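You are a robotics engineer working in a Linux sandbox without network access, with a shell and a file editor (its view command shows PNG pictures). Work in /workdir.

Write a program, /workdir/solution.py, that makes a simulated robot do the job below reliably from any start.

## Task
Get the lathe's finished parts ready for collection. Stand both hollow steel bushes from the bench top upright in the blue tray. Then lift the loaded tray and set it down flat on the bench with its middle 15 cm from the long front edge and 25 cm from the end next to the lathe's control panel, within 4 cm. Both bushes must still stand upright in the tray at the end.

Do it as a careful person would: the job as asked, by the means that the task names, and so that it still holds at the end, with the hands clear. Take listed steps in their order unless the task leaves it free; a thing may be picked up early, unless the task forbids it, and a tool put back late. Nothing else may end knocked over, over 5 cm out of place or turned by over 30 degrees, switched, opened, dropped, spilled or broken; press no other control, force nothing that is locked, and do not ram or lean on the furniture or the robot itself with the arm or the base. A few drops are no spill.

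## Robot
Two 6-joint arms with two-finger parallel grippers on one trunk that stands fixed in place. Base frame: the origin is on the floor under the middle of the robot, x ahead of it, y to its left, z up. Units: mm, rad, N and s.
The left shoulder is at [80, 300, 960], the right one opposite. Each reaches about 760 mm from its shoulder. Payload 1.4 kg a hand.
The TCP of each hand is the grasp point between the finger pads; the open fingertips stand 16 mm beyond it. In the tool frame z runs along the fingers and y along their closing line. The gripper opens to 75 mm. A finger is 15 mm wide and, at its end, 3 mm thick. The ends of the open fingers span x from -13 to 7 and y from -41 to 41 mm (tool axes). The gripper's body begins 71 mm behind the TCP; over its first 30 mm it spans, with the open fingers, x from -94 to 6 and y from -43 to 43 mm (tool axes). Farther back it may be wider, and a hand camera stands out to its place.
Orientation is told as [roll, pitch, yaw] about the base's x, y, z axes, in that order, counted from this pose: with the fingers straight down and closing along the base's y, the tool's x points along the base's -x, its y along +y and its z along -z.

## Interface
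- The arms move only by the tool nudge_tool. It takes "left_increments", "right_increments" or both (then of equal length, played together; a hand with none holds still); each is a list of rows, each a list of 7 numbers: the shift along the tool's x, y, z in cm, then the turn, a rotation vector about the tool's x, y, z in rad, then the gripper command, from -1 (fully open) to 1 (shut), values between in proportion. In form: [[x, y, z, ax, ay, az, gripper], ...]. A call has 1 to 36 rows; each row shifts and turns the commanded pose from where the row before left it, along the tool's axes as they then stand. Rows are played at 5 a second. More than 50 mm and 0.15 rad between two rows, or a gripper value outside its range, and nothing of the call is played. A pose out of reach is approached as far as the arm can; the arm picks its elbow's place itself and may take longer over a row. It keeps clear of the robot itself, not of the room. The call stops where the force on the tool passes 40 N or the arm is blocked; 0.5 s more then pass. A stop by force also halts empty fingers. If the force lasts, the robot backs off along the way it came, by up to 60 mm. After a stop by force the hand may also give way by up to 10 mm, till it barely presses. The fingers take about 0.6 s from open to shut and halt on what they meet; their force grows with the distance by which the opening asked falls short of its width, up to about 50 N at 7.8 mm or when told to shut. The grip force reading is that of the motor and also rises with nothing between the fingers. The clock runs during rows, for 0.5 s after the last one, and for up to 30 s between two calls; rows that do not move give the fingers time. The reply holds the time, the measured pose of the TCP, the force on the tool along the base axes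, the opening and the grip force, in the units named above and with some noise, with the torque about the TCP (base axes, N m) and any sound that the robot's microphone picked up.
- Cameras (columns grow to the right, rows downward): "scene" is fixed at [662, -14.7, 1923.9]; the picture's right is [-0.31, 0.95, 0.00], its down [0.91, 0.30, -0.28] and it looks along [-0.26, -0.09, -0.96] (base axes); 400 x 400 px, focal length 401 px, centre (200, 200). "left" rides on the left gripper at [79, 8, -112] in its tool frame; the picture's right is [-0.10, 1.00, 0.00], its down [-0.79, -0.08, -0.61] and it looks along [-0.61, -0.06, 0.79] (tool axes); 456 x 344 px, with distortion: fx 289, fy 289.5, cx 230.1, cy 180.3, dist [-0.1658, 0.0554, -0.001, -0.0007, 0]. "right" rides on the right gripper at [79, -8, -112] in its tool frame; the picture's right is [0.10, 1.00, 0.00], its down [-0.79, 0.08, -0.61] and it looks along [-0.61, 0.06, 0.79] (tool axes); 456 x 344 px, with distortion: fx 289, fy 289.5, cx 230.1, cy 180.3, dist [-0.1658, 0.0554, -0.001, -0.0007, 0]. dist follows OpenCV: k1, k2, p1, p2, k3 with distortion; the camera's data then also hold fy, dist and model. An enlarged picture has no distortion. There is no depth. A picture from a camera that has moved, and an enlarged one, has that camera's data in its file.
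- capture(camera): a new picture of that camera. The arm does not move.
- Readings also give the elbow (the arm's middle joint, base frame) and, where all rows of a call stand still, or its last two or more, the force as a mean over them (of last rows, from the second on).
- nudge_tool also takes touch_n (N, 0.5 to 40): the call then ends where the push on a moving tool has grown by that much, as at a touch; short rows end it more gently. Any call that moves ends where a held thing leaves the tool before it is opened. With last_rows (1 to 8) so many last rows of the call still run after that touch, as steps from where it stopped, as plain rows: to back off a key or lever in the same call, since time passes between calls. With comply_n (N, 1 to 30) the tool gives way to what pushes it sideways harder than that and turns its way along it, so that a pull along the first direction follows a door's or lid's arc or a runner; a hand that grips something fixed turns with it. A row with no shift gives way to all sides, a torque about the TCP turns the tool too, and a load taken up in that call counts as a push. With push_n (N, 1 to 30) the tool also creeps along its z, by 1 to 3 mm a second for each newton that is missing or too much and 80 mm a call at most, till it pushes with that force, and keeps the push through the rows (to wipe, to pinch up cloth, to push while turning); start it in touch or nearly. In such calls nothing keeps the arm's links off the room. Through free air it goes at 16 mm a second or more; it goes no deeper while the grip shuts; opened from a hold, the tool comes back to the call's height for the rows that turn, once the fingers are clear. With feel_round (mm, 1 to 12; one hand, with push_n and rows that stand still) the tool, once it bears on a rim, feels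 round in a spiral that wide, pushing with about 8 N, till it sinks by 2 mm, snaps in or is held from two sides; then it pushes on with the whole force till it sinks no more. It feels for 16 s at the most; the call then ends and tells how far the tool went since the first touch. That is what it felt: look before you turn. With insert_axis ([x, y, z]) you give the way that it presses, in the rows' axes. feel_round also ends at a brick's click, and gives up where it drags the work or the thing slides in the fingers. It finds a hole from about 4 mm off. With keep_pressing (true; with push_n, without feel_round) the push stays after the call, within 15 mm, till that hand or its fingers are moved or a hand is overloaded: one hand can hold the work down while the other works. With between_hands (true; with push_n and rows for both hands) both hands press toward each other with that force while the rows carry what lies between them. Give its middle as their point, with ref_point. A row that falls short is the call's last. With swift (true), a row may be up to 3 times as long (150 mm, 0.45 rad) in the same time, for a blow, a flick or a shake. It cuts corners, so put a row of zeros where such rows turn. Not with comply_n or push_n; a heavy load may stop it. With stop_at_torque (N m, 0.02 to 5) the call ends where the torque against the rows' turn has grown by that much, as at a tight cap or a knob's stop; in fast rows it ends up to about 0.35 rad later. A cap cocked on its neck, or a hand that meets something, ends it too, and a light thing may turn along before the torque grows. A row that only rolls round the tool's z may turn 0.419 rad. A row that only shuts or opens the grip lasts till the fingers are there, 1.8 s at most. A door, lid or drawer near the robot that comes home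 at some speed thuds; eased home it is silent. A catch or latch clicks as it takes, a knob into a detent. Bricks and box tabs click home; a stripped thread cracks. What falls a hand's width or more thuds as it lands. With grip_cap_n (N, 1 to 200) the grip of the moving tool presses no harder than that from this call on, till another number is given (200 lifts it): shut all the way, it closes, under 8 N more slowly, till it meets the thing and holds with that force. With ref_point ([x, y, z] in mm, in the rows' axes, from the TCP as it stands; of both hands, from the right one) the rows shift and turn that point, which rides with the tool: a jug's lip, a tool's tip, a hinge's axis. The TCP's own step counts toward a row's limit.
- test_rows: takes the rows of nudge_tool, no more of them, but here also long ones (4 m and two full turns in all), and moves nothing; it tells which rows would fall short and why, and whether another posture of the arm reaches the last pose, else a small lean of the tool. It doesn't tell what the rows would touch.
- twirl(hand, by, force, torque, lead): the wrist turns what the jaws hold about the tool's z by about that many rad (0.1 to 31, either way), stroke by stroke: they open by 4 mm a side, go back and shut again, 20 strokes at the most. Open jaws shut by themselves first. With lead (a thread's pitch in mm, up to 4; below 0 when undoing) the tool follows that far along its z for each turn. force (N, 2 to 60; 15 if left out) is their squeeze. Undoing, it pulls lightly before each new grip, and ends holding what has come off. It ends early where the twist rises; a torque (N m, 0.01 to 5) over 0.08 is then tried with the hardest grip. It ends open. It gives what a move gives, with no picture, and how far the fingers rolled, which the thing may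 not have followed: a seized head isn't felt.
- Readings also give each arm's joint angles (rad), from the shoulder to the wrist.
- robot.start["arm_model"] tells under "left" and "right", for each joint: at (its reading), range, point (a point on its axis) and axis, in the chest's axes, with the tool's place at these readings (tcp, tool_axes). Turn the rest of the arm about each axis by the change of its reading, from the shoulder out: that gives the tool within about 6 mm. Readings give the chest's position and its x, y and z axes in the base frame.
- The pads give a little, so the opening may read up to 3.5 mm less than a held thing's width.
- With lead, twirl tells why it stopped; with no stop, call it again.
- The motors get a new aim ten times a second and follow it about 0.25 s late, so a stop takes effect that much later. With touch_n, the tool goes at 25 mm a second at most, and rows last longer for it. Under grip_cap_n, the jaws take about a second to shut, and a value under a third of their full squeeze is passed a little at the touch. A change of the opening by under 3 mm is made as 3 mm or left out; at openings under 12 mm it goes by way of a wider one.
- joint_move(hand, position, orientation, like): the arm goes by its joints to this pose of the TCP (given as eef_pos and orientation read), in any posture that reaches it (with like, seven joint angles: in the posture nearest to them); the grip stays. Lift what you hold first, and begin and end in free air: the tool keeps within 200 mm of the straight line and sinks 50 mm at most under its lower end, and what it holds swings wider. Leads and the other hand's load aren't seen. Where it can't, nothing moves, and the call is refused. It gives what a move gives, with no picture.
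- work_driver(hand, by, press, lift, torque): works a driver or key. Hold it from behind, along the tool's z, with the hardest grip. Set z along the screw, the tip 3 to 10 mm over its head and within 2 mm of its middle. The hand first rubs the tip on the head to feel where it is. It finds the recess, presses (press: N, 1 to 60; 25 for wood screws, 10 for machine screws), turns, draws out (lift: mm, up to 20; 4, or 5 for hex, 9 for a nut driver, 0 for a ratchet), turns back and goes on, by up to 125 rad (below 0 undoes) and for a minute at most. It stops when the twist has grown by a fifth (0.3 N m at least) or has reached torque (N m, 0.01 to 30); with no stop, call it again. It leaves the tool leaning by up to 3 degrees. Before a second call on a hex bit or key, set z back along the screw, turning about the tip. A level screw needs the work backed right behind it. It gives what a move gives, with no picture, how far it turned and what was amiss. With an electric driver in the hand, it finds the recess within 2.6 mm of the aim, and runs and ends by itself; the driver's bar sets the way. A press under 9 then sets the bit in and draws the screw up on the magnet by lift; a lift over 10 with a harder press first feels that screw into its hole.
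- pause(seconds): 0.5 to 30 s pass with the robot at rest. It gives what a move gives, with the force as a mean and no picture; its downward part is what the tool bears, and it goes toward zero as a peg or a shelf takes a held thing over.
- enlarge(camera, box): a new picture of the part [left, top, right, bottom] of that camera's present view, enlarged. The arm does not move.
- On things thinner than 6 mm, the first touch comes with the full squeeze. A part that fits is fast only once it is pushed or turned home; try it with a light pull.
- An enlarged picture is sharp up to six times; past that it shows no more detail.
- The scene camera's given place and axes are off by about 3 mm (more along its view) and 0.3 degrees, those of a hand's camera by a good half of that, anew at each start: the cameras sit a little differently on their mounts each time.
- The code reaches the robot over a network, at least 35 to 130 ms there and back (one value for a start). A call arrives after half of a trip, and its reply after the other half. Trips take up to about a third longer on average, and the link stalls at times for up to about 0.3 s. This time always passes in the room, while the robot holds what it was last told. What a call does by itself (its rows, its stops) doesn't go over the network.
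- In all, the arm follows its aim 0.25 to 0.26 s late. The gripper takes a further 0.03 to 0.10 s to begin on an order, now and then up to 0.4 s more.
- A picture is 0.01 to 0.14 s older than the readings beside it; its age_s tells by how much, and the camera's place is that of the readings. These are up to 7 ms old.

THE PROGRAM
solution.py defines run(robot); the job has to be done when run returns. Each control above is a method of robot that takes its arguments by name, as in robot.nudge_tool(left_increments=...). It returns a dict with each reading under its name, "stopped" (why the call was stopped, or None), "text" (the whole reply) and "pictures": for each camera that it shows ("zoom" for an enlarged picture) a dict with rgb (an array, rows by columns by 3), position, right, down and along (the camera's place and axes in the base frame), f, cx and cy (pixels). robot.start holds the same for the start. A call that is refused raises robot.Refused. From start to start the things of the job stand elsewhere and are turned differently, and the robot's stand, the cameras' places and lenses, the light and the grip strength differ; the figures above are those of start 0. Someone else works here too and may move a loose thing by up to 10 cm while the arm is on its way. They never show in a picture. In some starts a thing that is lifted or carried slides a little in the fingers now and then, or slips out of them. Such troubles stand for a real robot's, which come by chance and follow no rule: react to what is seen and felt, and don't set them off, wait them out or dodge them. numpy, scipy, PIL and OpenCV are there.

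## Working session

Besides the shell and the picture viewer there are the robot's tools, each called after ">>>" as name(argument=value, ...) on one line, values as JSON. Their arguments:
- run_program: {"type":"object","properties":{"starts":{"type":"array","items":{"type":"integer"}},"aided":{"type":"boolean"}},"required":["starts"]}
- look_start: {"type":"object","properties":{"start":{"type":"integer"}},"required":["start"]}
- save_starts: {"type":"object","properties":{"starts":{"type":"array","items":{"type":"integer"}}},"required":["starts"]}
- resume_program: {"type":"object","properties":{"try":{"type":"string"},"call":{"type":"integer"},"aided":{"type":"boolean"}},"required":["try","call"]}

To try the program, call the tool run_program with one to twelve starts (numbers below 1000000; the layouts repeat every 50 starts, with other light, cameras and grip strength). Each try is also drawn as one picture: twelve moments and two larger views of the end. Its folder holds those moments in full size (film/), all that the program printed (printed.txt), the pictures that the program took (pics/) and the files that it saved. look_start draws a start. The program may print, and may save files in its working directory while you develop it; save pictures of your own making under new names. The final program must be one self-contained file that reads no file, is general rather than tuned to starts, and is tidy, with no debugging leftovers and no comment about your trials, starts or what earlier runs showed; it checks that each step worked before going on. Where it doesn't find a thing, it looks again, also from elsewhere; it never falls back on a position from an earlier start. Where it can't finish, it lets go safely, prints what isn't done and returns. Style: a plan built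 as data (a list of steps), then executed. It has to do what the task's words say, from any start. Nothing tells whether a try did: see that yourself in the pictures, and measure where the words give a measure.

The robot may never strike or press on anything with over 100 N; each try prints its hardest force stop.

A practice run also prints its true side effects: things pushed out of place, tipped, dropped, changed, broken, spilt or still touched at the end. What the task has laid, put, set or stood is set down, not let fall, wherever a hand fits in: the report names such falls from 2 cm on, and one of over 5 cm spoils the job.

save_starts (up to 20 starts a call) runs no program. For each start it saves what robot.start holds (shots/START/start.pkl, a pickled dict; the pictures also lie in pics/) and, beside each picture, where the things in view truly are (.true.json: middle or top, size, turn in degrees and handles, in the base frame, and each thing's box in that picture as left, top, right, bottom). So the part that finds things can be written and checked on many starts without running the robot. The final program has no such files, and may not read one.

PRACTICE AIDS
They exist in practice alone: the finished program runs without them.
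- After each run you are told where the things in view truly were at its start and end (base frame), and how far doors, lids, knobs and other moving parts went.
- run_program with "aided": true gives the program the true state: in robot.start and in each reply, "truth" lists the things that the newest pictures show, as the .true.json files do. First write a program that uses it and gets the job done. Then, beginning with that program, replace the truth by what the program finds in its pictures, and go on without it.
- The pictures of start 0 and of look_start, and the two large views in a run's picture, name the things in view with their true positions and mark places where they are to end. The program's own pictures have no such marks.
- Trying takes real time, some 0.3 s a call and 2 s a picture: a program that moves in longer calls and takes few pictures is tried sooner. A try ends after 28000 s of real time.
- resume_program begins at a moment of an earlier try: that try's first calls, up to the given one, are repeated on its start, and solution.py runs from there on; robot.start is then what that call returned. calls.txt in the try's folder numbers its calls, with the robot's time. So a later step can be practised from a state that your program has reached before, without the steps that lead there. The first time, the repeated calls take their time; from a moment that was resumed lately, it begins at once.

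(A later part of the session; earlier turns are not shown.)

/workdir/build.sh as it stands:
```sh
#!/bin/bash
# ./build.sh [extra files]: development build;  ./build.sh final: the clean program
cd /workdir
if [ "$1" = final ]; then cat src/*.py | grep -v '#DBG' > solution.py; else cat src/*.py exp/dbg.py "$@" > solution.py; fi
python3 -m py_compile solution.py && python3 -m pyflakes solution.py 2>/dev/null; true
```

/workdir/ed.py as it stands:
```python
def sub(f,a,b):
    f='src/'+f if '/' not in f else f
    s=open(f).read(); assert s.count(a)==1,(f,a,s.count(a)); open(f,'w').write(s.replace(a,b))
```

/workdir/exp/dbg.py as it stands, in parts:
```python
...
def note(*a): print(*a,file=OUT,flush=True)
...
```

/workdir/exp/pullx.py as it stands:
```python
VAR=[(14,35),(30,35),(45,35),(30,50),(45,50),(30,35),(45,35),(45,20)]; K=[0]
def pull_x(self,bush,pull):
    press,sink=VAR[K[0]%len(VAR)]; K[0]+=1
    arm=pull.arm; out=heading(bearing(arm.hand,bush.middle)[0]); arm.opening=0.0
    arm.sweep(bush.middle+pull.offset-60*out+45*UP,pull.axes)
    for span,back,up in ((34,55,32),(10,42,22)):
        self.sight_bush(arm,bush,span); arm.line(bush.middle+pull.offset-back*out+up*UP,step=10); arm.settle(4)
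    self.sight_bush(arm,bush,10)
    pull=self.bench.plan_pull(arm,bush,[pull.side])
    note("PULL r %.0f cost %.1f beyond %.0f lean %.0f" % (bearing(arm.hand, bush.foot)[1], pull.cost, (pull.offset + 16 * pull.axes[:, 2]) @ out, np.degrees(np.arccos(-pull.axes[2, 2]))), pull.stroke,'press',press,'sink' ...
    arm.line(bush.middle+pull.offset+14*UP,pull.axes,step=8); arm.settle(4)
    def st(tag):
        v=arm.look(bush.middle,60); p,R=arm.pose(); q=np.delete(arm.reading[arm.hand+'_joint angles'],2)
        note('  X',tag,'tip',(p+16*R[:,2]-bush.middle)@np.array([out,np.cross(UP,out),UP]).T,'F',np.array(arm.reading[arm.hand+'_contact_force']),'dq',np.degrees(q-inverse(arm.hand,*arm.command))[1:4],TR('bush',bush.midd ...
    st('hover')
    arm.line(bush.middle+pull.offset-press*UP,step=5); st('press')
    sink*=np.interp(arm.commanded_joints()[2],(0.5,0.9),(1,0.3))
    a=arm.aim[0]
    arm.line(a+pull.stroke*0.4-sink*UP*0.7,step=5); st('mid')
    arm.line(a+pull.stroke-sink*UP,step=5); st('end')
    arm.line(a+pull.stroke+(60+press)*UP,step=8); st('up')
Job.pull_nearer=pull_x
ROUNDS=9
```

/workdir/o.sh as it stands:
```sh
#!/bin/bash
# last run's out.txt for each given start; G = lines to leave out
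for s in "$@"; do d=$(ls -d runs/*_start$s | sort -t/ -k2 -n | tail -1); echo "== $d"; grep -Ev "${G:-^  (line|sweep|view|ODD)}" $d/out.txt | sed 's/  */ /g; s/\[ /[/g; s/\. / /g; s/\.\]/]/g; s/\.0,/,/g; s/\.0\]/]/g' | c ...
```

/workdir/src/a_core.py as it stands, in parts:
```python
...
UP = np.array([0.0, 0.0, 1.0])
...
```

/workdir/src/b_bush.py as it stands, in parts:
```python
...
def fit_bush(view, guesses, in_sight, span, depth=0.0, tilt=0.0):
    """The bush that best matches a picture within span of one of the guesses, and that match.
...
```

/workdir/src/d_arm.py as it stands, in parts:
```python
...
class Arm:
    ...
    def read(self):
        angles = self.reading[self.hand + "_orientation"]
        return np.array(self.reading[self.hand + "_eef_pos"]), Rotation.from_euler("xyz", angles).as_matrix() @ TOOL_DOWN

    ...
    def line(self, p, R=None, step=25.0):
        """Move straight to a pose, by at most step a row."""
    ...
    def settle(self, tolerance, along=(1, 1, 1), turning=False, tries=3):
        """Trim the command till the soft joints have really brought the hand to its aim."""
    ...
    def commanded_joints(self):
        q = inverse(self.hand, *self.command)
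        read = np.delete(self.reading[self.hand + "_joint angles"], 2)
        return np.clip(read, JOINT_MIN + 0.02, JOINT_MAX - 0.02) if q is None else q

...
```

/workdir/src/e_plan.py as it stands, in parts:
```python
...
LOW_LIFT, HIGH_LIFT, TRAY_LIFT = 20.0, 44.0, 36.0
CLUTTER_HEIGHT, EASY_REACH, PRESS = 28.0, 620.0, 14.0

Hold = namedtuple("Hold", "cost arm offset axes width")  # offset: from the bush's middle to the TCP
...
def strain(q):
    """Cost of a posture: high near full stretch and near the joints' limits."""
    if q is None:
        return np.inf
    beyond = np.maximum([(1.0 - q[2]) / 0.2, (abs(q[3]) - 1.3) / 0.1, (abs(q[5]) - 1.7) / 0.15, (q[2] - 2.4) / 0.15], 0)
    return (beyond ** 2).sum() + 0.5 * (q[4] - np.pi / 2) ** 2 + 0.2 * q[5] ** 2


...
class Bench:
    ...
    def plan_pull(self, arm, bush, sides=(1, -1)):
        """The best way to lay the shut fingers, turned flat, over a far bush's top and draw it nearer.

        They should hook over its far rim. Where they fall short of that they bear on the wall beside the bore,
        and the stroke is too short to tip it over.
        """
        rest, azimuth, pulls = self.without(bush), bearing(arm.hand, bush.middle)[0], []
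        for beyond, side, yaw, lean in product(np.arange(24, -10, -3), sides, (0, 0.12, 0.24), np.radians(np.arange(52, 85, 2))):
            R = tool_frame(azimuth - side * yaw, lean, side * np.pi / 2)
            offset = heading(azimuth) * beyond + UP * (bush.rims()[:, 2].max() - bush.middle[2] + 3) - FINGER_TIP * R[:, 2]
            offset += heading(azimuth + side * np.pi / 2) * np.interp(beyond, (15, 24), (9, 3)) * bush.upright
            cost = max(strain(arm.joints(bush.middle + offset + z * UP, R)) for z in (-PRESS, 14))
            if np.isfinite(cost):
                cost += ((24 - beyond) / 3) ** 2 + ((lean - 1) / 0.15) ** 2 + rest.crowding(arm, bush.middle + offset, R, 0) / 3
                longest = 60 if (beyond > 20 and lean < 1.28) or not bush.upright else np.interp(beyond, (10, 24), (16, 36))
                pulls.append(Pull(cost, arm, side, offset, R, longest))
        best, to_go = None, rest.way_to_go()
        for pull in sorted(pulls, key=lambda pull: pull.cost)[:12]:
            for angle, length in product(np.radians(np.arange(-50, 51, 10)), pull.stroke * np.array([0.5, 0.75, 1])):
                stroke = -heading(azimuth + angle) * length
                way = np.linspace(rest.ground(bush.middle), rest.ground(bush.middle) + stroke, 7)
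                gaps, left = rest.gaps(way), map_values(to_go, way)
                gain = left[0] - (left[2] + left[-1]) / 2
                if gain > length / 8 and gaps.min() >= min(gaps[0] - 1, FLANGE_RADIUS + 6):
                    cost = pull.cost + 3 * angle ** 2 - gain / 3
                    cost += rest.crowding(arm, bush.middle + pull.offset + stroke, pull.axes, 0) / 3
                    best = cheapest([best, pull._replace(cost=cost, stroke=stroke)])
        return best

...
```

```bash
cd /workdir && python3 - <<'E'
from ed import sub
sub('e_plan.py','''    if q is None:
        return np.inf
    beyond''','''    if q is None or q[2] < LEAST_ELBOW:
        return np.inf
    beyond''')
sub('e_plan.py','''CLUTTER_HEIGHT, EASY_REACH, PRESS = 28.0, 620.0, 14.0''','''CLUTTER_HEIGHT, EASY_REACH, PRESS = 28.0, 620.0, 14.0
LEAST_ELBOW = 0.56  # rad; a straighter elbow gains no reach''')
sub('e_plan.py','np.arange(24, -10, -3)','np.arange(24, -15, -3)')
sub('exp/pullx.py','VAR=[(14,35),(30,35),(45,35),(30,50),(45,50),(30,35),(45,35),(45,20)]','VAR=[(14,0),(26,0),(26,20),(36,10),(14,20),(26,0),(26,20),(36,10)]')
sub('exp/pullx.py','''    sink*=np.interp(arm.commanded_joints()[2],(0.5,0.9),(1,0.3))
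''','')
sub('exp/pullx.py','''    arm.line(bush.middle+pull.offset+14*UP,pull.axes,step=8); arm.settle(4)
''','''    arm.line(bush.middle+pull.offset+14*UP,pull.axes,step=8); arm.settle(6,tries=1)
''')
sub('exp/pullx.py','''        note('  X',tag,''','''        if tag=='hover': note('  X seen',(p+16*R[:,2]-fit_bush(v,[bush],self.bench.in_sight,14,20,0.08)[0].middle)@np.array([out,np.cross(UP,out),UP]).T,q[2])
        note('  X',tag,''')
sub('exp/pullx.py','ROUNDS=9','ROUNDS=8')
E
./build.sh exp/pullx.py
```

```text
(no output)
```

>>> run_program(starts=[231,243], aided=true)

```text
start 231: the program ran to its end; ended at 245 s after 170 calls; force stops 0; side effects: none; picture: runs/027_start231/film.png
truly, at the start (base frame, mm): turned bush middle [411.0, -210.0, 900.0], turned 123.0 degrees; finished parts tray top [504.0, -10.0, 882.0], turned -90.0 degrees; coolant-wet bush middle [812.0, 129.0, 900.0], turned 95.0 degrees; finished parts tray middle [504.0, -10.0, 894.0], turned -90.0 degrees; inspection bench top [740.0, -310.0, 880.0], turned -90.0 degrees; hex key set middle [674.0, -160.0, 894.0], turned -75.0 degrees
truly, at the end (base frame, mm): turned bush middle [411.0, -210.0, 900.0], turned 123.0 degrees; finished parts tray top [504.0, -10.0, 882.0], turned -90.0 degrees; coolant-wet bush middle [812.0, 129.0, 900.0], turned 95.0 degrees; finished parts tray middle [504.0, -10.0, 894.0], turned -90.0 degrees; inspection bench top [740.0, -310.0, 880.0], turned -90.0 degrees; steel blank middle [482.0, -830.0, 914.0], turned -90.0 degrees
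truly, parts that move: comparator plunger slides from 0 (shut) to 7 (open) mm: -0 at the start, -0 to -0 on the way, -0 at the end; calliper sliding jaw slides from 0 (shut) to 150 (open) mm: -0 at the start, -0 to -0 on the way, -0 at the end
Trouble: stopped in row 6 (left hand): the arm was blocked (forearm on something outside); the commanded pose is now the measured one
Not done: stand the first bush in the tray; stand the second bush in the tray; lift the loaded tray to its place

start 243: the program ran to its end; ended at 239 s after 168 calls; force stops 0; side effects: none; picture: runs/027_start243/film.png
truly, at the start (base frame, mm): turned bush middle [558.0, -225.0, 900.0], turned 107.0 degrees; finished parts tray top [584.0, -10.0, 882.0], turned -90.0 degrees; coolant-wet bush middle [824.0, 163.0, 900.0], turned -162.0 degrees; finished parts tray middle [584.0, -10.0, 894.0], turned -90.0 degrees; inspection bench top [840.0, -310.0, 880.0], turned -90.0 degrees; hex key set middle [754.0, -160.0, 894.0], turned -75.0 degrees; marker pen middle [754.0, -30.0, 889.0], turned -20.0 degrees
truly, at the end (base frame, mm): turned bush middle [558.0, -225.0, 900.0], turned 107.0 degrees; finished parts tray top [584.0, -10.0, 882.0], turned -90.0 degrees; coolant-wet bush middle [807.0, 168.0, 900.0], turned -160.0 degrees; finished parts tray middle [584.0, -10.0, 894.0], turned -90.0 degrees; inspection bench top [840.0, -310.0, 880.0], turned -90.0 degrees
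truly, parts that move: comparator plunger slides from 0 (shut) to 7 (open) mm: -0 at the start, -0 to -0 on the way, -0 at the end
Not done: stand the first bush in the tray; stand the second bush in the tray; lift the loaded tray to its place
```

```bash
cd /workdir && G='^  [^X]|^ODD|^STEP|^PLAN|X (hover|mid)' ./o.sh 231 243 | sed 's/ dq \[[^]]*\]//; s/ z\[.*//; s/, 900\] y[-0-9.]*//; s/cost [-0-9.]* //; s/X up.*T=/=> /' | awk '/^PULL/{printf "\n%s",$0;next}{printf " |%s",$0}' | sed 's/ X / /g; s/ tip//g' | cut -c1-260
```

```text
 |== runs/027_start231
PULL r 775 beyond -3 lean 82 [-15.6 3.6 -0 ] press 14 sink 0 | seen [-1.9 11 46.8] 0.559 | press [0.5 9.9 21.8] F [-2.6 1.6 2.9] T=[812, 129 t0 | end [-14.3 9.9 27 ] F [13.1 -3.5 -1.9] T=[812, 129 t0 | => [812, 129 t0
PULL r 775 beyond -3 lean 82 [-15.6 3.6 -0 ] press 26 sink 0 | seen [7 -3.5 51.1] 0.557 | press [2.6 11.1 25.7] F [3.2 -1.8 3.7] T=[812, 129 t0 | end [-12 10.9 28.2] F [6.4 -1.4 1.6] T=[812, 129 t0 | => [812, 129 t0
PULL r 775 beyond -3 lean 82 [-15.6 3.6 -0 ] press 26 sink 20 | seen [-6.2 12.8 48.5] 0.585 | press [2.4 10.2 24.5] F [3.1 -1.1 2.6] T=[812, 129 t0 | end [-8.9 10.1 30.3] F [3.8 0.2 6.1] T=[812, 129 t0 | => [812, 129 t0
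PULL r 775 beyond -3 lean 82 [-15.6 3.6 -0 ] press 36 sink 10 | seen [-0.9 9.6 45.4] 0.536 | press [3.6 9.4 27.5] F [10 -2.6 1.4] T=[812, 129 t0 | end [-10 9.3 30.4] F [0.5 0.1 6.6] T=[812, 129 t0 | => [812, 129 t0
PULL r 775 beyond -3 lean 82 [-15.6 3.6 -0 ] press 14 sink 20 | seen [-9.2 10.5 36.3] 0.588 | press [0.4 10.4 23.4] F [0.4 -0.6 3.9] T=[812, 129 t0 | end [-10.1 9.9 29.4] F [11.8 -2.3 3.5] T=[812, 129 t0 | => [812, 129 t0
PULL r 775 beyond -3 lean 80 [-15.6 3.6 -0 ] press 26 sink 0 | seen [-10.8 11.3 36.3] 0.597 | press [1.3 10.6 24.3] F [-0.5 -1.6 3.8] T=[812, 129 t0 | end [-12.6 10.4 29.4] F [15 -3.4 0 ] T=[812, 129 t0 | => [812, 129 t0
PULL r 775 beyond -3 lean 84 [-15.6 3.6 -0 ] press 26 sink 20 | seen [-4.5 10.3 49.7] 0.583 | press [2.6 10.2 29.9] F [6.5 -1.1 2.7] T=[812, 129 t0 |TROUBLE stopped in row 6 (left hand): the arm was blocked (forearm on something outside); the commanded pose is
PULL r 784 beyond -3 lean 80 [-15.8 2.8 -0 ] press 14 sink 0 | seen [-6.8 10 28.1] 0.6 | press [-1.4 8.9 24.1] F [1.4 0.1 1.3] T=[826, 163 t0 | end [-16.4 9.4 23.4] F [8.7 -2.2 0.7] T=[820, 164 t0 | => [820, 164 t0
PULL r 780 beyond 3 lean 80 [-15.8 2.7 -0 ] press 26 sink 0 | seen [3.5 10.1 44.7] 0.504 | press [8.2 8.8 23.7] F [-6.4 1.4 4.2] T=[821, 164 t0 | end [-5.4 9.1 24.5] F [8.7 -0.5 -0.7] T=[817, 165, 902] y-161.0 t7 | => [817, 165 t0
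PULL r 777 beyond 6 lean 82 [-15.8 2.7 -0 ] press 26 sink 20 | seen [2.5 10.8 38.8] 0.579 | press [8.9 10.3 24.1] F [-11.4 2.1 3.6] T=[819, 165 t0 | end [-1.3 10.4 24.7] F [9.4 -1.2 3.8] T=[818, 165 t0 | => [817, 165 t0
PULL r 777 beyond 6 lean 84 [-15.8 2.7 -0 ] press 36 sink 10 | seen [3.2 8.7 40.5] 0.567 | press [12.2 7 21.5] F [2.8 -0.6 3.1] T=[819, 165 t0 | end [-0.4 7.1 28.8] F [8.8 -1.1 4.7] T=[819, 165 t0 | => [819, 165 t0
PULL r 779 beyond 3 lean 80 [-15.8 2.7 -0 ] press 14 sink 20 | seen [-5.1 10.4 31.2] 0.613 | press [5.5 8.4 22.6] F [-2.7 -0.4 3.3] T=[821, 165 t0 | end [-6.9 9 22.8] F [7.3 -0.9 0.3] T=[816, 166, 903] y-160.0 t9 | => [815, 166 t0
PULL r 775 beyond 6 lean 80 [-15.8 2.7 -0 ] press 26 sink 0 | seen [4.4 10.6 37 ] 0.572 | press [10.3 9 23.9] F [-8.7 1.2 4.4] T=[817, 166 t0 | end [-3.1 9.1 24.4] F [8.1 -1.6 0.4] T=[814, 167, 902] y-160.0 t8 | => [812, 167 t0
PULL r 772 beyond 9 lean 78 [-15.8 2.7 -0 ] press 26 sink 20 | seen [4.9 10.2 32.7] 0.602 | press [12.9 8.6 24.4] F [-5.4 1.9 2.8] T=[815, 166 t0 | end [1.9 9.5 25.4] F [10 -1.4 2.4] T=[811, 167, 903] y-160.0 t9 | => [807, 168 t0 |FINAL tray [592.6 -9.3 880 ] 
```

```bash
cd /workdir && python3 - <<'E'
from ed import sub
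sub('exp/pullx.py','VAR=[(14,0),(26,0),(26,20),(36,10),(14,20),(26,0),(26,20),(36,10)]','VAR=[(14,0,76,0),(20,10,74,0),(14,0,84,30),(20,10,84,30),(20,10,80,30),(20,10,78,0),(20,10,80,30),(20,10,84,30)]; LEAN=[84,0]')
sub('exp/pullx.py','press,sink=VAR[K[0]%len(VAR)]; K[0]+=1','press,sink,ml,op=VAR[K[0]%len(VAR)]; K[0]+=1')
sub('exp/pullx.py','''    pull=self.bench.plan_pull(arm,bush,[pull.side])
''','''    G=globals(); P=G['product']; G['product']=lambda *a:P(*a[:3],a[3][a[3]<np.radians(ml+1)]) if len(a)==4 else P(*a)
    pull=self.bench.plan_pull(arm,bush,[pull.side]); G['product']=P
    arm.opening=float(op); pull=pull._replace(offset=pull.offset+UP*op/2)
''')
sub('exp/pullx.py',"'press',press,'sink',sink","'p',press,'s',sink,'o',op")
E
cat > px.sh <<'E'
G='^  [^X]|^ODD|^STEP|^PLAN|X (hover|mid)' ./o.sh "$@" | sed 's/ dq \[[^]]*\]//; s/ z\[.*//; s/, 900\] y[-0-9.]*//; s/cost [-0-9.]* //; s/X up.*T=/=> /; s/F \[[-0-9.]* [-0-9.]* /Fz/' | awk '/^PULL/{printf "\n%s",$0;next}{printf " |%s",$0}' | sed 's/ X / /g; s/ tip//g; s/PULL //; s/beyond /b/; s/lean /l/' | cut -c1-220
E
chmod +x px.sh; ./build.sh exp/pullx.py
```

```text
(no output)
```

>>> run_program(starts=[231], aided=true)

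```text
start 231: the program ran to its end; ended at 77 s after 67 calls; force stops 0; side effects: none; picture: runs/028_start231/film.png
truly, at the start (base frame, mm): turned bush middle [411.0, -210.0, 900.0], turned 123.0 degrees; finished parts tray top [504.0, -10.0, 882.0], turned -90.0 degrees; coolant-wet bush middle [812.0, 129.0, 900.0], turned 95.0 degrees; finished parts tray middle [504.0, -10.0, 894.0], turned -90.0 degrees; inspection bench top [740.0, -310.0, 880.0], turned -90.0 degrees; hex key set middle [674.0, -160.0, 894.0], turned -75.0 degrees
truly, at the end (base frame, mm): turned bush middle [473.0, -75.0, 904.0], turned 97.0 degrees; finished parts tray top [504.0, -10.0, 882.0], turned -90.0 degrees; coolant-wet bush middle [841.0, 62.0, 900.0], turned 91.0 degrees; finished parts tray middle [504.0, -10.0, 894.0], turned -90.0 degrees; inspection bench top [740.0, -310.0, 880.0], turned -90.0 degrees
truly, parts that move: comparator plunger slides from 0 (shut) to 7 (open) mm: -0 at the start, -0 to -0 on the way, -0 at the end; calliper sliding jaw slides from 0 (shut) to 150 (open) mm: -0 at the start, -0 to -0 on the way, -0 at the end; parts scale tare button slides from 0 (shut) to 2 (open) mm: -0 at the start, -0 to -0 on the way, -0 at the end
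Trouble: the bush is no longer where it was
Trouble: a bush is out of reach
Trouble: a bush is out of reach
Trouble: a bush is out of reach
Trouble: a bush is out of reach
Trouble: a bush is out of reach
Not done: stand the second bush in the tray; lift the loaded tray to its place
```

```bash
cd /workdir && ./px.sh 231; echo; python3 - <<'E'
import pickle,numpy as np,cv2,re
L=open('runs/028_start231/out.txt').read().split('\n'); ids=[int(L[i-1].split()[1]) for i,l in enumerate(L) if l.startswith('  X press')]
ims=[cv2.resize(pickle.load(open('runs/028_start231/view%02d.pkl'%i,'rb'))[2]['rgb'],(342,258)) for i in ids]
while len(ims)<8: ims.append(ims[0]*0)
im=np.vstack([np.hstack(ims[:4]),np.hstack(ims[4:8])])
cv2.imwrite('v.png',np.clip((im/255.)**0.6*255,0,255).astype(np.uint8)[...,::-1])
E
```

```text
 |== runs/028_start231 |TROUBLE the bush is no longer where it was |TROUBLE a bush is out of reach |TROUBLE a bush is out of reach |TROUBLE a bush is out of reach |TROUBLE a bush is out of reach |TROUBLE a bush is out of
Traceback (most recent call last):
  File "<stdin>", line 4, in <module>
IndexError: list index out of range
```

View /workdir/v.png

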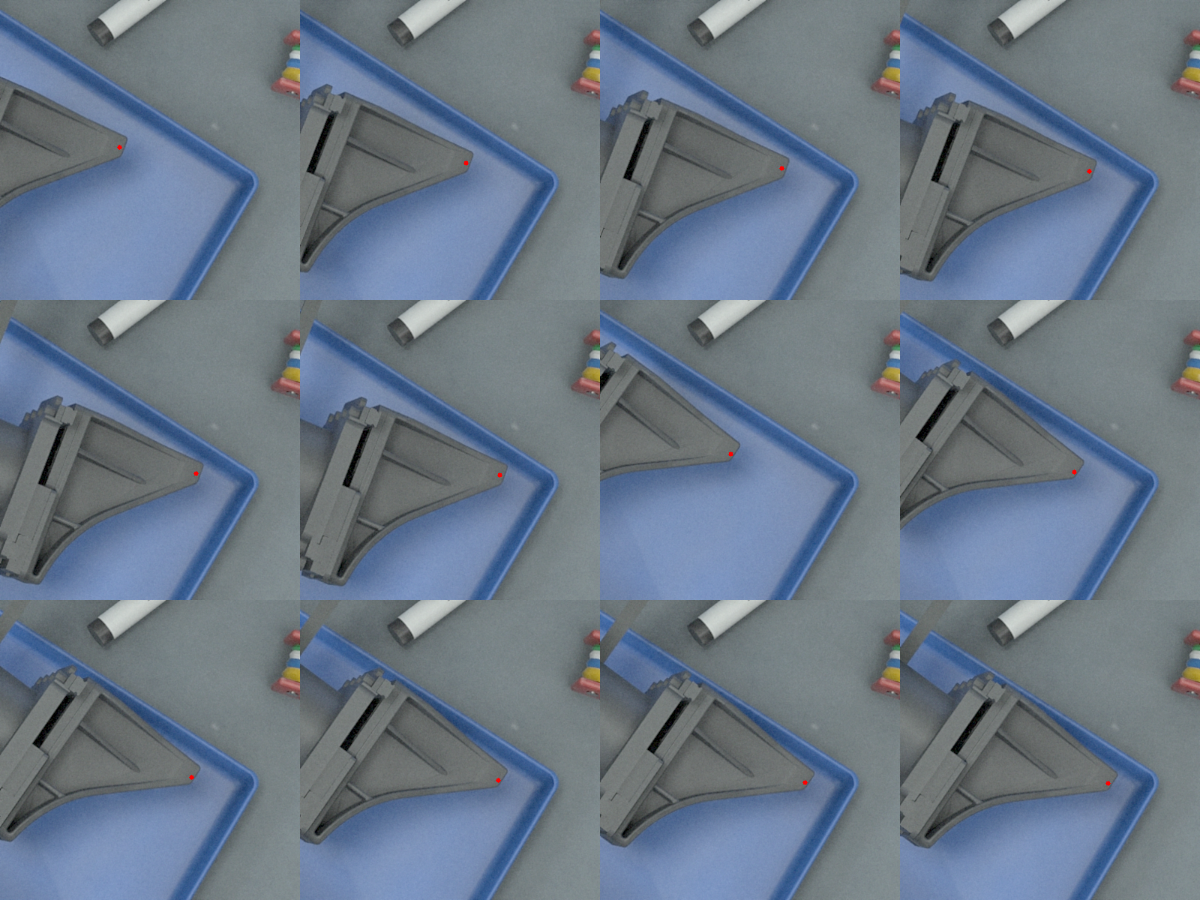

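```bash
cd /workdir && G='^  (view|tray)|^ODD' ./o.sh 231 | sed -n '6,34p' | cut -c1-170; diff <(sed -n 1,16p runs/027_start231/calls.txt) <(sed -n 1,16p runs/028_start231/calls.txt)
```

```text
 bush [413 -211.5 900 ] 0.85 T=[411, -210, 900] y123.0 t0 z[880, 920]
 bush [815.5 126.6 900 ] 0.74 T=[812, 129, 900] y95.0 t0 z[880, 920]
 front 180.0 [382.8 -87.9 880 ] 787.162053995263
STEP find the tray's place on the bench
 end [635.3 495 880 ] 396.9005842705938
 goal [533.9 245.3 880 ]
 bush [413 -211.5 900 ] 0.85 T=[411, -210, 900] y123.0 t0 z[880, 920]
 bush [815.5 126.6 900 ] 0.74 T=[812, 129, 900] y95.0 t0 z[880, 920]
STEP stand the first bush in the tray
PLAN [('right', array([413 , -211.5, 900 ]), 'cost 2.1 lean 38')] | carry 35.4 left [0 83.5 23.4]
 sweep left [756.6 153.2 970.2] miss [0.3 -1.3 -2.7] q [0.2 1 1.3 -0.5 1.3 -1.6]
 sight bush [9.2 5.3 -32.3] [-1.1 4.6 0 ] 0.37 T=[812, 129, 900] y95.0 t0 z[880, 920]
 learn left [-11 -8.6 30 ] [0.8 -1.7 0 ]
 line left [761.4 152.1 957 ] miss [1.7 3 -3.9] [-0.1 -0.1 0.2] trim [0 0 0] [0 0 0] q3 1.15
 line left [761.4 152.1 957 ] miss [0.4 -0.3 -1.1] [-0 -0.2 0.1] trim [1.7 3 -3.9] [0 0 0] q3 1.14
 sight bush [-1.1 -14.1 -11.3] [2 2 -0] 0.14 T=[841, 62, 900] y91.0 t0 z[880, 920]
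TROUBLE the bush is no longer where it was
 grip 38.0 38.1 0.1
 sweep left [776.2 161.1 986.9] miss [1.4 2 14.2] q [0.2 1 1.1 -0.5 1.3 -1.6]
 sweep left [174.1 544.7 1020 ] miss [-3.6 -1 0.4] q [-1.1 -0.1 1.8 1.2 1.6 -0 ]
 bush [413 -211.5 900 ] 0.85 T=[411, -210, 900] y123.0 t0 z[880, 920]
 bush [844.5 59.4 900 ] 0.69 T=[841, 62, 900] y91.0 t0 z[880, 920]
STEP stand the first bush in the tray
PLAN [('right', array([413 , -211.5, 900 ]), 'cost 2.1 lean 38')] | carry 35.4 left [0 83.5 23.4]
 sweep right [371.7 -221.9 989.5] miss [-0.8 0.7 1 ] q [0.2 -0.2 2.1 0.6 1.6 -0 ]
 sight bush [0.8 9.7 18.2] [1.4 -3.1 0 ] 0.45 T=[411, -210, 900] y123.0 t0 z[880, 920]
 learn right [-1.5 -8.9 -17.1] [-0.3 1.4 0 ]
 line right [377.6 -220.4 961.6] miss [-1.1 0 -3.3] [-0 0.3 -0.2] trim [0 0 0] [0 0 0] q3 2.12
 sight bush [-0.8 0.9 -0.7] [1.1 -2.3 0 ] 0.47 T=[411, -210, 900] y123.0 t0 z[880, 920]
2c2
< 2 3.6 s nudge_tool
---
> 2 3.5 s nudge_tool
6c6
< 6 8.9 s joint_move
---
> 6 8.8 s joint_move
8,16c8,16
< 8 10.3 s enlarge
< 9 10.4 s enlarge
< 10 13.4 s capture
< 11 14.5 s enlarge
< 12 14.6 s enlarge
< 13 22.1 s nudge_tool
< 14 22.1 s enlarge
< 15 24.3 s nudge_tool
< 16 25.1 s nudge_tool
---
> 8 10.1 s enlarge
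> 9 10.2 s enlarge
> 10 13.0 s capture
> 11 14.1 s enlarge
> 12 14.3 s enlarge
> 13 21.4 s nudge_tool
> 14 21.5 s enlarge
> 15 23.8 s nudge_tool
> 16 24.6 s nudge_tool
```

View /workdir/runs/028_start231/film.png

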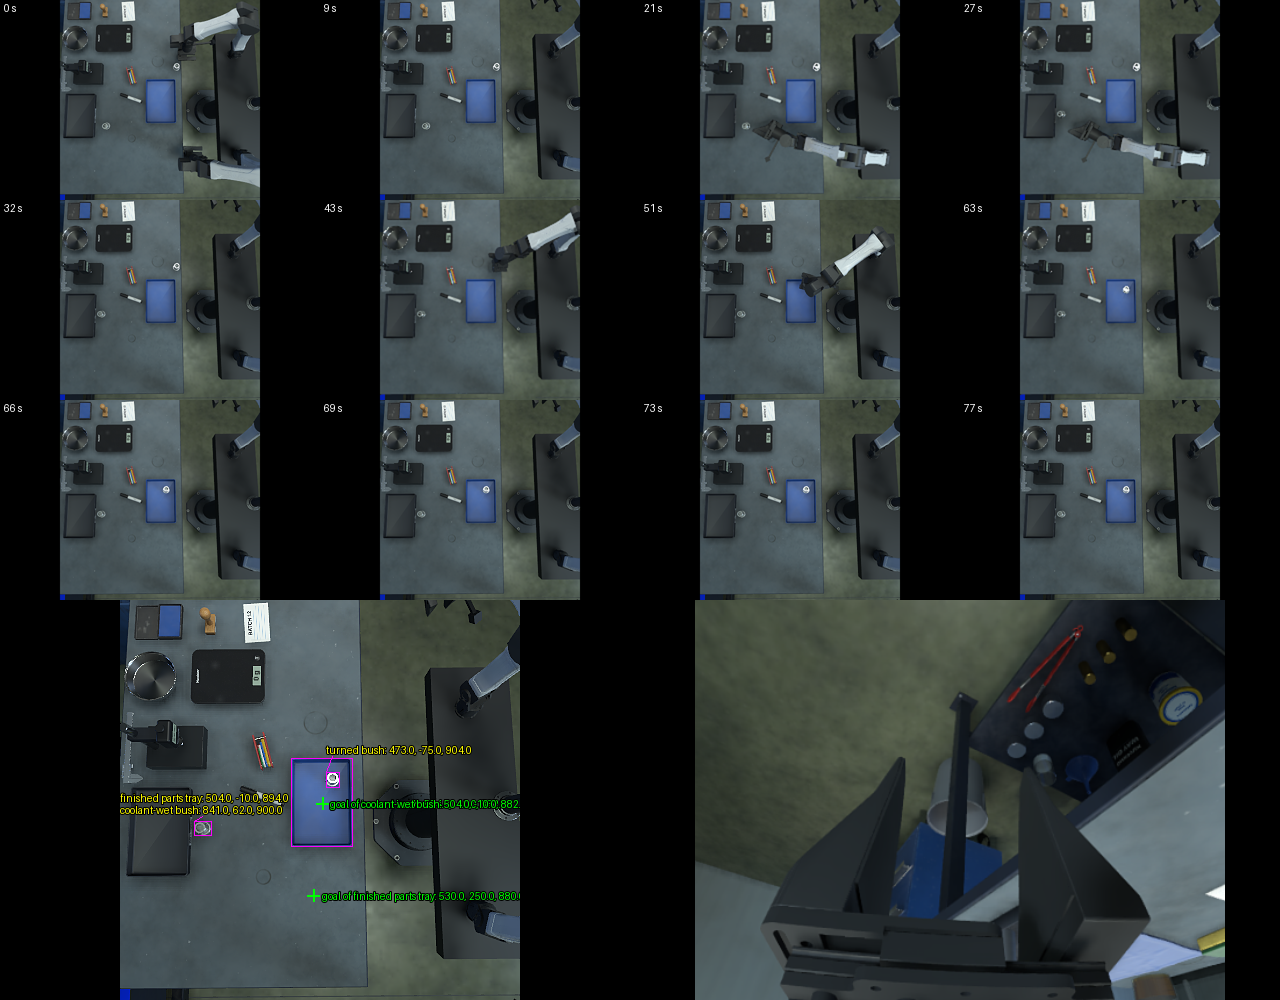

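```bash
cd /workdir && cat > moves.py <<'E'
import re,sys,glob,numpy as np
num=lambda s:np.array([float(x) for x in re.findall(r'-?\d+\.?\d*',s)])
R=lambda b:min(np.hypot(b[0]-60,b[1]-y) for y in (300,-300))
seen=set()
for d in sorted(glob.glob('runs/*')):
    try: L=open(d+'/out.txt').read().split('\n')
    except: continue
    cur=[];last=None;acted=False;tr=None;out=[];tl=None
    for l in L:
        if l.startswith('  tray'): cur=[]; tr=num(l.split(']')[0])
        m=re.match(r'  (bush) \[(.*?)\] (\d\.\d+)',l)
        if m and float(m[3])>0.42: cur.append(num(m[2]))
        if l.startswith(('PULL','  grip 0 3','  grip 0 2')): acted=True
        if l.startswith('STEP'):
            if last and not acted and len(cur)==2==len(last):
                for b in last:
                    o=[c for c in last if c is not b][0]
                    n=max(cur,key=lambda c:np.linalg.norm(c-o))
                    if 30<np.linalg.norm(n-b)<130 and min(np.linalg.norm(c-b) for c in cur)>30: out.append('r%.0f>%.0f d%s'%(R(b),R(n),(n-b)[:2].round()))
                if np.linalg.norm(tr-tl)>30: out.append('tray d%s'%(tr-tl)[:2].round())
            last=list(cur); acted=False; tl=tr
    if out: print(d[5:],out)
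E
python3 moves.py; ls runs | wc -l
```

```text
015_start1 ['r416>363 d[-64. -57.]']
016_start20 ['r632>586 d[-48.  54.]']
017_start1 ['r416>327 d[-90.  -5.]']
017_start39 ['r642>694 d[ 45. -49.]']
020_start203 ['r445>376 d[-62. -30.]']
020_start210 ['r406>351 d[-52. -37.]']
020_start223 ['r742>749 d[ -6. -53.]']
020_start235 ['r662>696 d[56. 65.]']
023_start204 ['r721>630 d[-99.  -7.]']
023_start216 ['r703>704 d[23. 52.]']
023_start221 ['r658>721 d[66. 29.]']
023_start223 ['r421>474 d[60. 23.]']
023_start224 ['r713>709 d[22. 86.]']
023_start241 ['r720>688 d[-46. -43.]']
028_start231 ['r775>821 d[ 29. -67.]']
82
```

>>> run_program(starts=[331], aided=true)

```text
start 331: the program crashed; ended at 62 s after 44 calls; force stops 0; side effects: none; picture: runs/029_start331/film.png
truly, at the start (base frame, mm): turned bush middle [411.0, -210.0, 900.0], turned 123.0 degrees; finished parts tray top [504.0, -10.0, 882.0], turned -90.0 degrees; coolant-wet bush middle [812.0, 129.0, 900.0], turned 95.0 degrees; finished parts tray middle [504.0, -10.0, 894.0], turned -90.0 degrees; inspection bench top [740.0, -310.0, 880.0], turned -90.0 degrees; hex key set middle [674.0, -160.0, 894.0], turned -75.0 degrees; parts scale tare button middle [694.0, -445.0, 899.0], slid to -0.0 (shut 0.0, open 2.0)
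truly, at the end (base frame, mm): turned bush middle [411.0, -210.0, 900.0], turned 123.0 degrees; finished parts tray top [504.0, -10.0, 882.0], turned -90.0 degrees; coolant-wet bush middle [812.0, 129.0, 900.0], turned 95.0 degrees; finished parts tray middle [504.0, -10.0, 894.0], turned -90.0 degrees; inspection bench top [740.0, -310.0, 880.0], turned -90.0 degrees; marker pen middle [674.0, -30.0, 889.0], turned -20.0 degrees; inspection tray middle [960.0, 70.0, 894.0], turned -90.0 degrees; hex key set middle [674.0, -160.0, 894.0], turned -75.0 degrees; comparator plunger middle [893.0, -170.0, 1023.0], slid to -0.0 (shut 0.0, open 7.0); length comparator middle [920.0, -170.0, 985.0], turned -90.0 degrees; vernier calliper middle [1053.0, -177.0, 883.0], turned -90.0 degrees; steel blank middle [482.0, -830.0, 914.0], turned -90.0 degrees
truly, parts that move: parts scale tare button slides from 0 (shut) to 2 (open) mm: -0 at the start, -0 to -0 on the way, -0 at the end; comparator plunger slides from 0 (shut) to 7 (open) mm: -0 at the start, -0 to -0 on the way, -0 at the end; calliper sliding jaw slides from 0 (shut) to 150 (open) mm: -0 at the start, -0 to -0 on the way, -0 at the end
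Traceback (most recent call last):
  File "solution.py", line 1403, in run
    left[0].act()
    ~~~~~~~~~~~^^
  File "solution.py", line 1212, in load_bush
    return self.pull_nearer(bush, pull)
           ~~~~~~~~~~~~~~~~^^^^^^^^^^^^
  File "solution.py", line 1466, in pull_x
    arm.opening=float(op); pull=pull._replace(offset=pull.offset+UP*op/2)
                                ^^^^^^^^^^^^^
AttributeError: 'NoneType' object has no attribute '_replace'
```

```bash
cd /workdir && ./px.sh 331; echo; cat > pv.py <<'E'
import pickle,numpy as np,cv2,re,sys
d='runs/'+sys.argv[1]
L=open(d+'/out.txt').read().split('\n'); ids=[int(L[i-1].split()[1]) for i,l in enumerate(L) if l.startswith('  X press')]
ims=[cv2.resize(pickle.load(open(d+'/view%02d.pkl'%i,'rb'))[2]['rgb'],(342,258)) for i in ids]
while len(ims)<8: ims.append(np.zeros((258,342,3),np.uint8))
im=np.vstack([np.hstack(ims[:4]),np.hstack(ims[4:8])])
cv2.imwrite('v.png',np.clip((im/255.)**0.6*255,0,255).astype(np.uint8)[...,::-1])
E
python3 pv.py 029_start331
```

```text
 |== runs/029_start331
r 770 b-12 l76 [-15.6 3.4 -0 ] p 14 s 0 o 0 | seen [-13.6 7.9 39.8] 0.592 | press [-10.2 7.8 12.7] Fz0.7] T=[812, 129 t0 | end [-24.4 8.8 16.1] Fz-1.3] T=[812, 129 t0 | => [812, 129 t0
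```

```bash
cd /workdir && python3 - <<'E'
from ed import sub
sub('exp/pullx.py','VAR=[(14,0,76,0),(20,10,74,0),(14,0,84,30),(20,10,84,30),(20,10,80,30),(20,10,78,0),(20,10,80,30),(20,10,84,30)]','VAR=[(14,0,84,30),(20,10,84,30),(20,10,84,40),(14,0,84,40),(20,10,84,30),(26,10,84,30),(20,10,84,40),(20,10,84,30)]')
E
./build.sh exp/pullx.py
```

```text
(no output)
```

>>> run_program(starts=[331], aided=true)

```text
start 331: the program ran to its end; ended at 248 s after 170 calls; force stops 0; side effects: none; picture: runs/030_start331/film.png
truly, at the start (base frame, mm): turned bush middle [411.0, -210.0, 900.0], turned 123.0 degrees; finished parts tray top [504.0, -10.0, 882.0], turned -90.0 degrees; coolant-wet bush middle [812.0, 129.0, 900.0], turned 95.0 degrees; finished parts tray middle [504.0, -10.0, 894.0], turned -90.0 degrees; inspection bench top [740.0, -310.0, 880.0], turned -90.0 degrees; hex key set middle [674.0, -160.0, 894.0], turned -75.0 degrees; parts scale tare button middle [694.0, -445.0, 899.0], slid to -0.0 (shut 0.0, open 2.0)
truly, at the end (base frame, mm): turned bush middle [411.0, -210.0, 900.0], turned 123.0 degrees; finished parts tray top [504.0, -10.0, 882.0], turned -90.0 degrees; coolant-wet bush middle [812.0, 129.0, 900.0], turned 95.0 degrees; finished parts tray middle [504.0, -10.0, 894.0], turned -90.0 degrees; inspection bench top [740.0, -310.0, 880.0], turned -90.0 degrees; steel blank middle [482.0, -830.0, 914.0], turned -90.0 degrees
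truly, parts that move: parts scale tare button slides from 0 (shut) to 2 (open) mm: -0 at the start, -0 to -0 on the way, -0 at the end; comparator plunger slides from 0 (shut) to 7 (open) mm: -0 at the start, -0 to -0 on the way, -0 at the end; calliper sliding jaw slides from 0 (shut) to 150 (open) mm: -0 at the start, -0 to -0 on the way, -0 at the end
Not done: stand the first bush in the tray; stand the second bush in the tray; lift the loaded tray to its place
```

```bash
cd /workdir && ./px.sh 331; echo; python3 pv.py 030_start331
```

```text
 |== runs/030_start331
r 770 b-12 l82 [-15.6 3.4 -0 ] p 14 s 0 o 30 | seen [-13.2 11.2 55.4] 0.565 | press [-9.2 8.4 28.3] Fz4.1] T=[812, 129 t0 | end [-24.3 8.6 19.5] Fz-2.9] T=[812, 129 t0 | => [812, 129 t0
r 770 b-9 l80 [-15.6 3.4 -0 ] p 20 s 10 o 30 | seen [-10 8.5 59.5] 0.567 | press [-9 8.7 22.6] Fz0.2] T=[812, 129 t0 | end [-21.1 9.4 20.9] Fz0 ] T=[812, 129 t0 | => [812, 129 t0
r 770 b-9 l82 [-15.6 3.4 -0 ] p 20 s 10 o 40 | seen [-16.3 6.4 48.2] 0.661 | press [-7.9 8.6 25 ] Fz0.1] T=[812, 129 t0 | end [-20.4 8.6 29.5] Fz0.8] T=[812, 129 t0 | => [812, 129 t0
r 770 b-9 l80 [-15.6 3.4 -0 ] p 14 s 0 o 40 | seen [-8.9 4.6 62 ] 0.565 | press [-8.8 6 28 ] Fz2.8] T=[812, 129 t0 | end [-23.5 7.2 24 ] Fz-2.7] T=[812, 129 t0 | => [812, 129 t0
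r 770 b-9 l80 [-15.6 3.4 -0 ] p 20 s 10 o 30 | seen [-20.2 8.3 41.9] 0.597 | press [-8.4 8.3 36.2] Fz2.6] T=[812, 129 t0 | end [-23 9 17.3] Fz0.7] T=[812, 129 t0 | => [812, 129 t0
r 770 b-9 l80 [-15.6 3.4 -0 ] p 26 s 10 o 30 | seen [-10.3 9.9 60.1] 0.578 | press [-7.5 9 17 ] Fz4.2] T=[812, 129 t0 | end [-19.8 9.5 23.6] Fz0.5] T=[812, 129 t0 | => [812, 129 t0
r 770 b-9 l82 [-15.6 3.4 -0 ] p 20 s 10 o 40 | seen [-8.5 7.4 67.6] 0.578 | press [-6.3 8.4 30 ] Fz1.9] T=[812, 129 t0 | end [-20.3 8.2 24.6] Fz1.1] T=[812, 129 t0 | => [812, 129 t0 |FINAL tray [505.2 -5.4 880 ] goal [52
```

View /workdir/v.png

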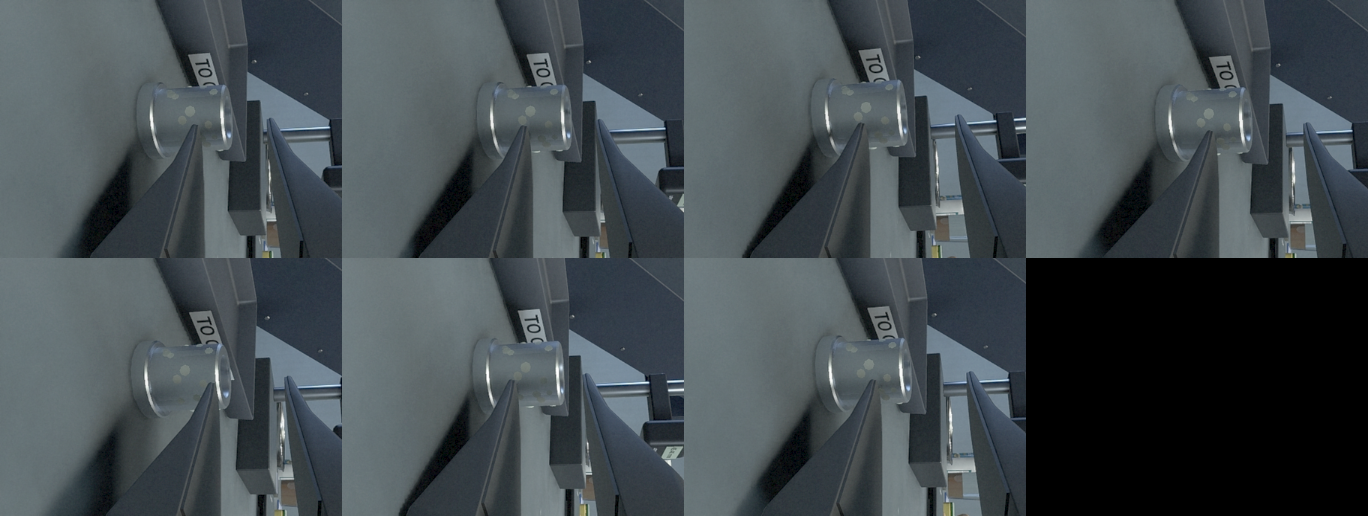

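```bash
cd /workdir && ./build.sh
```

```text
(no output)
```

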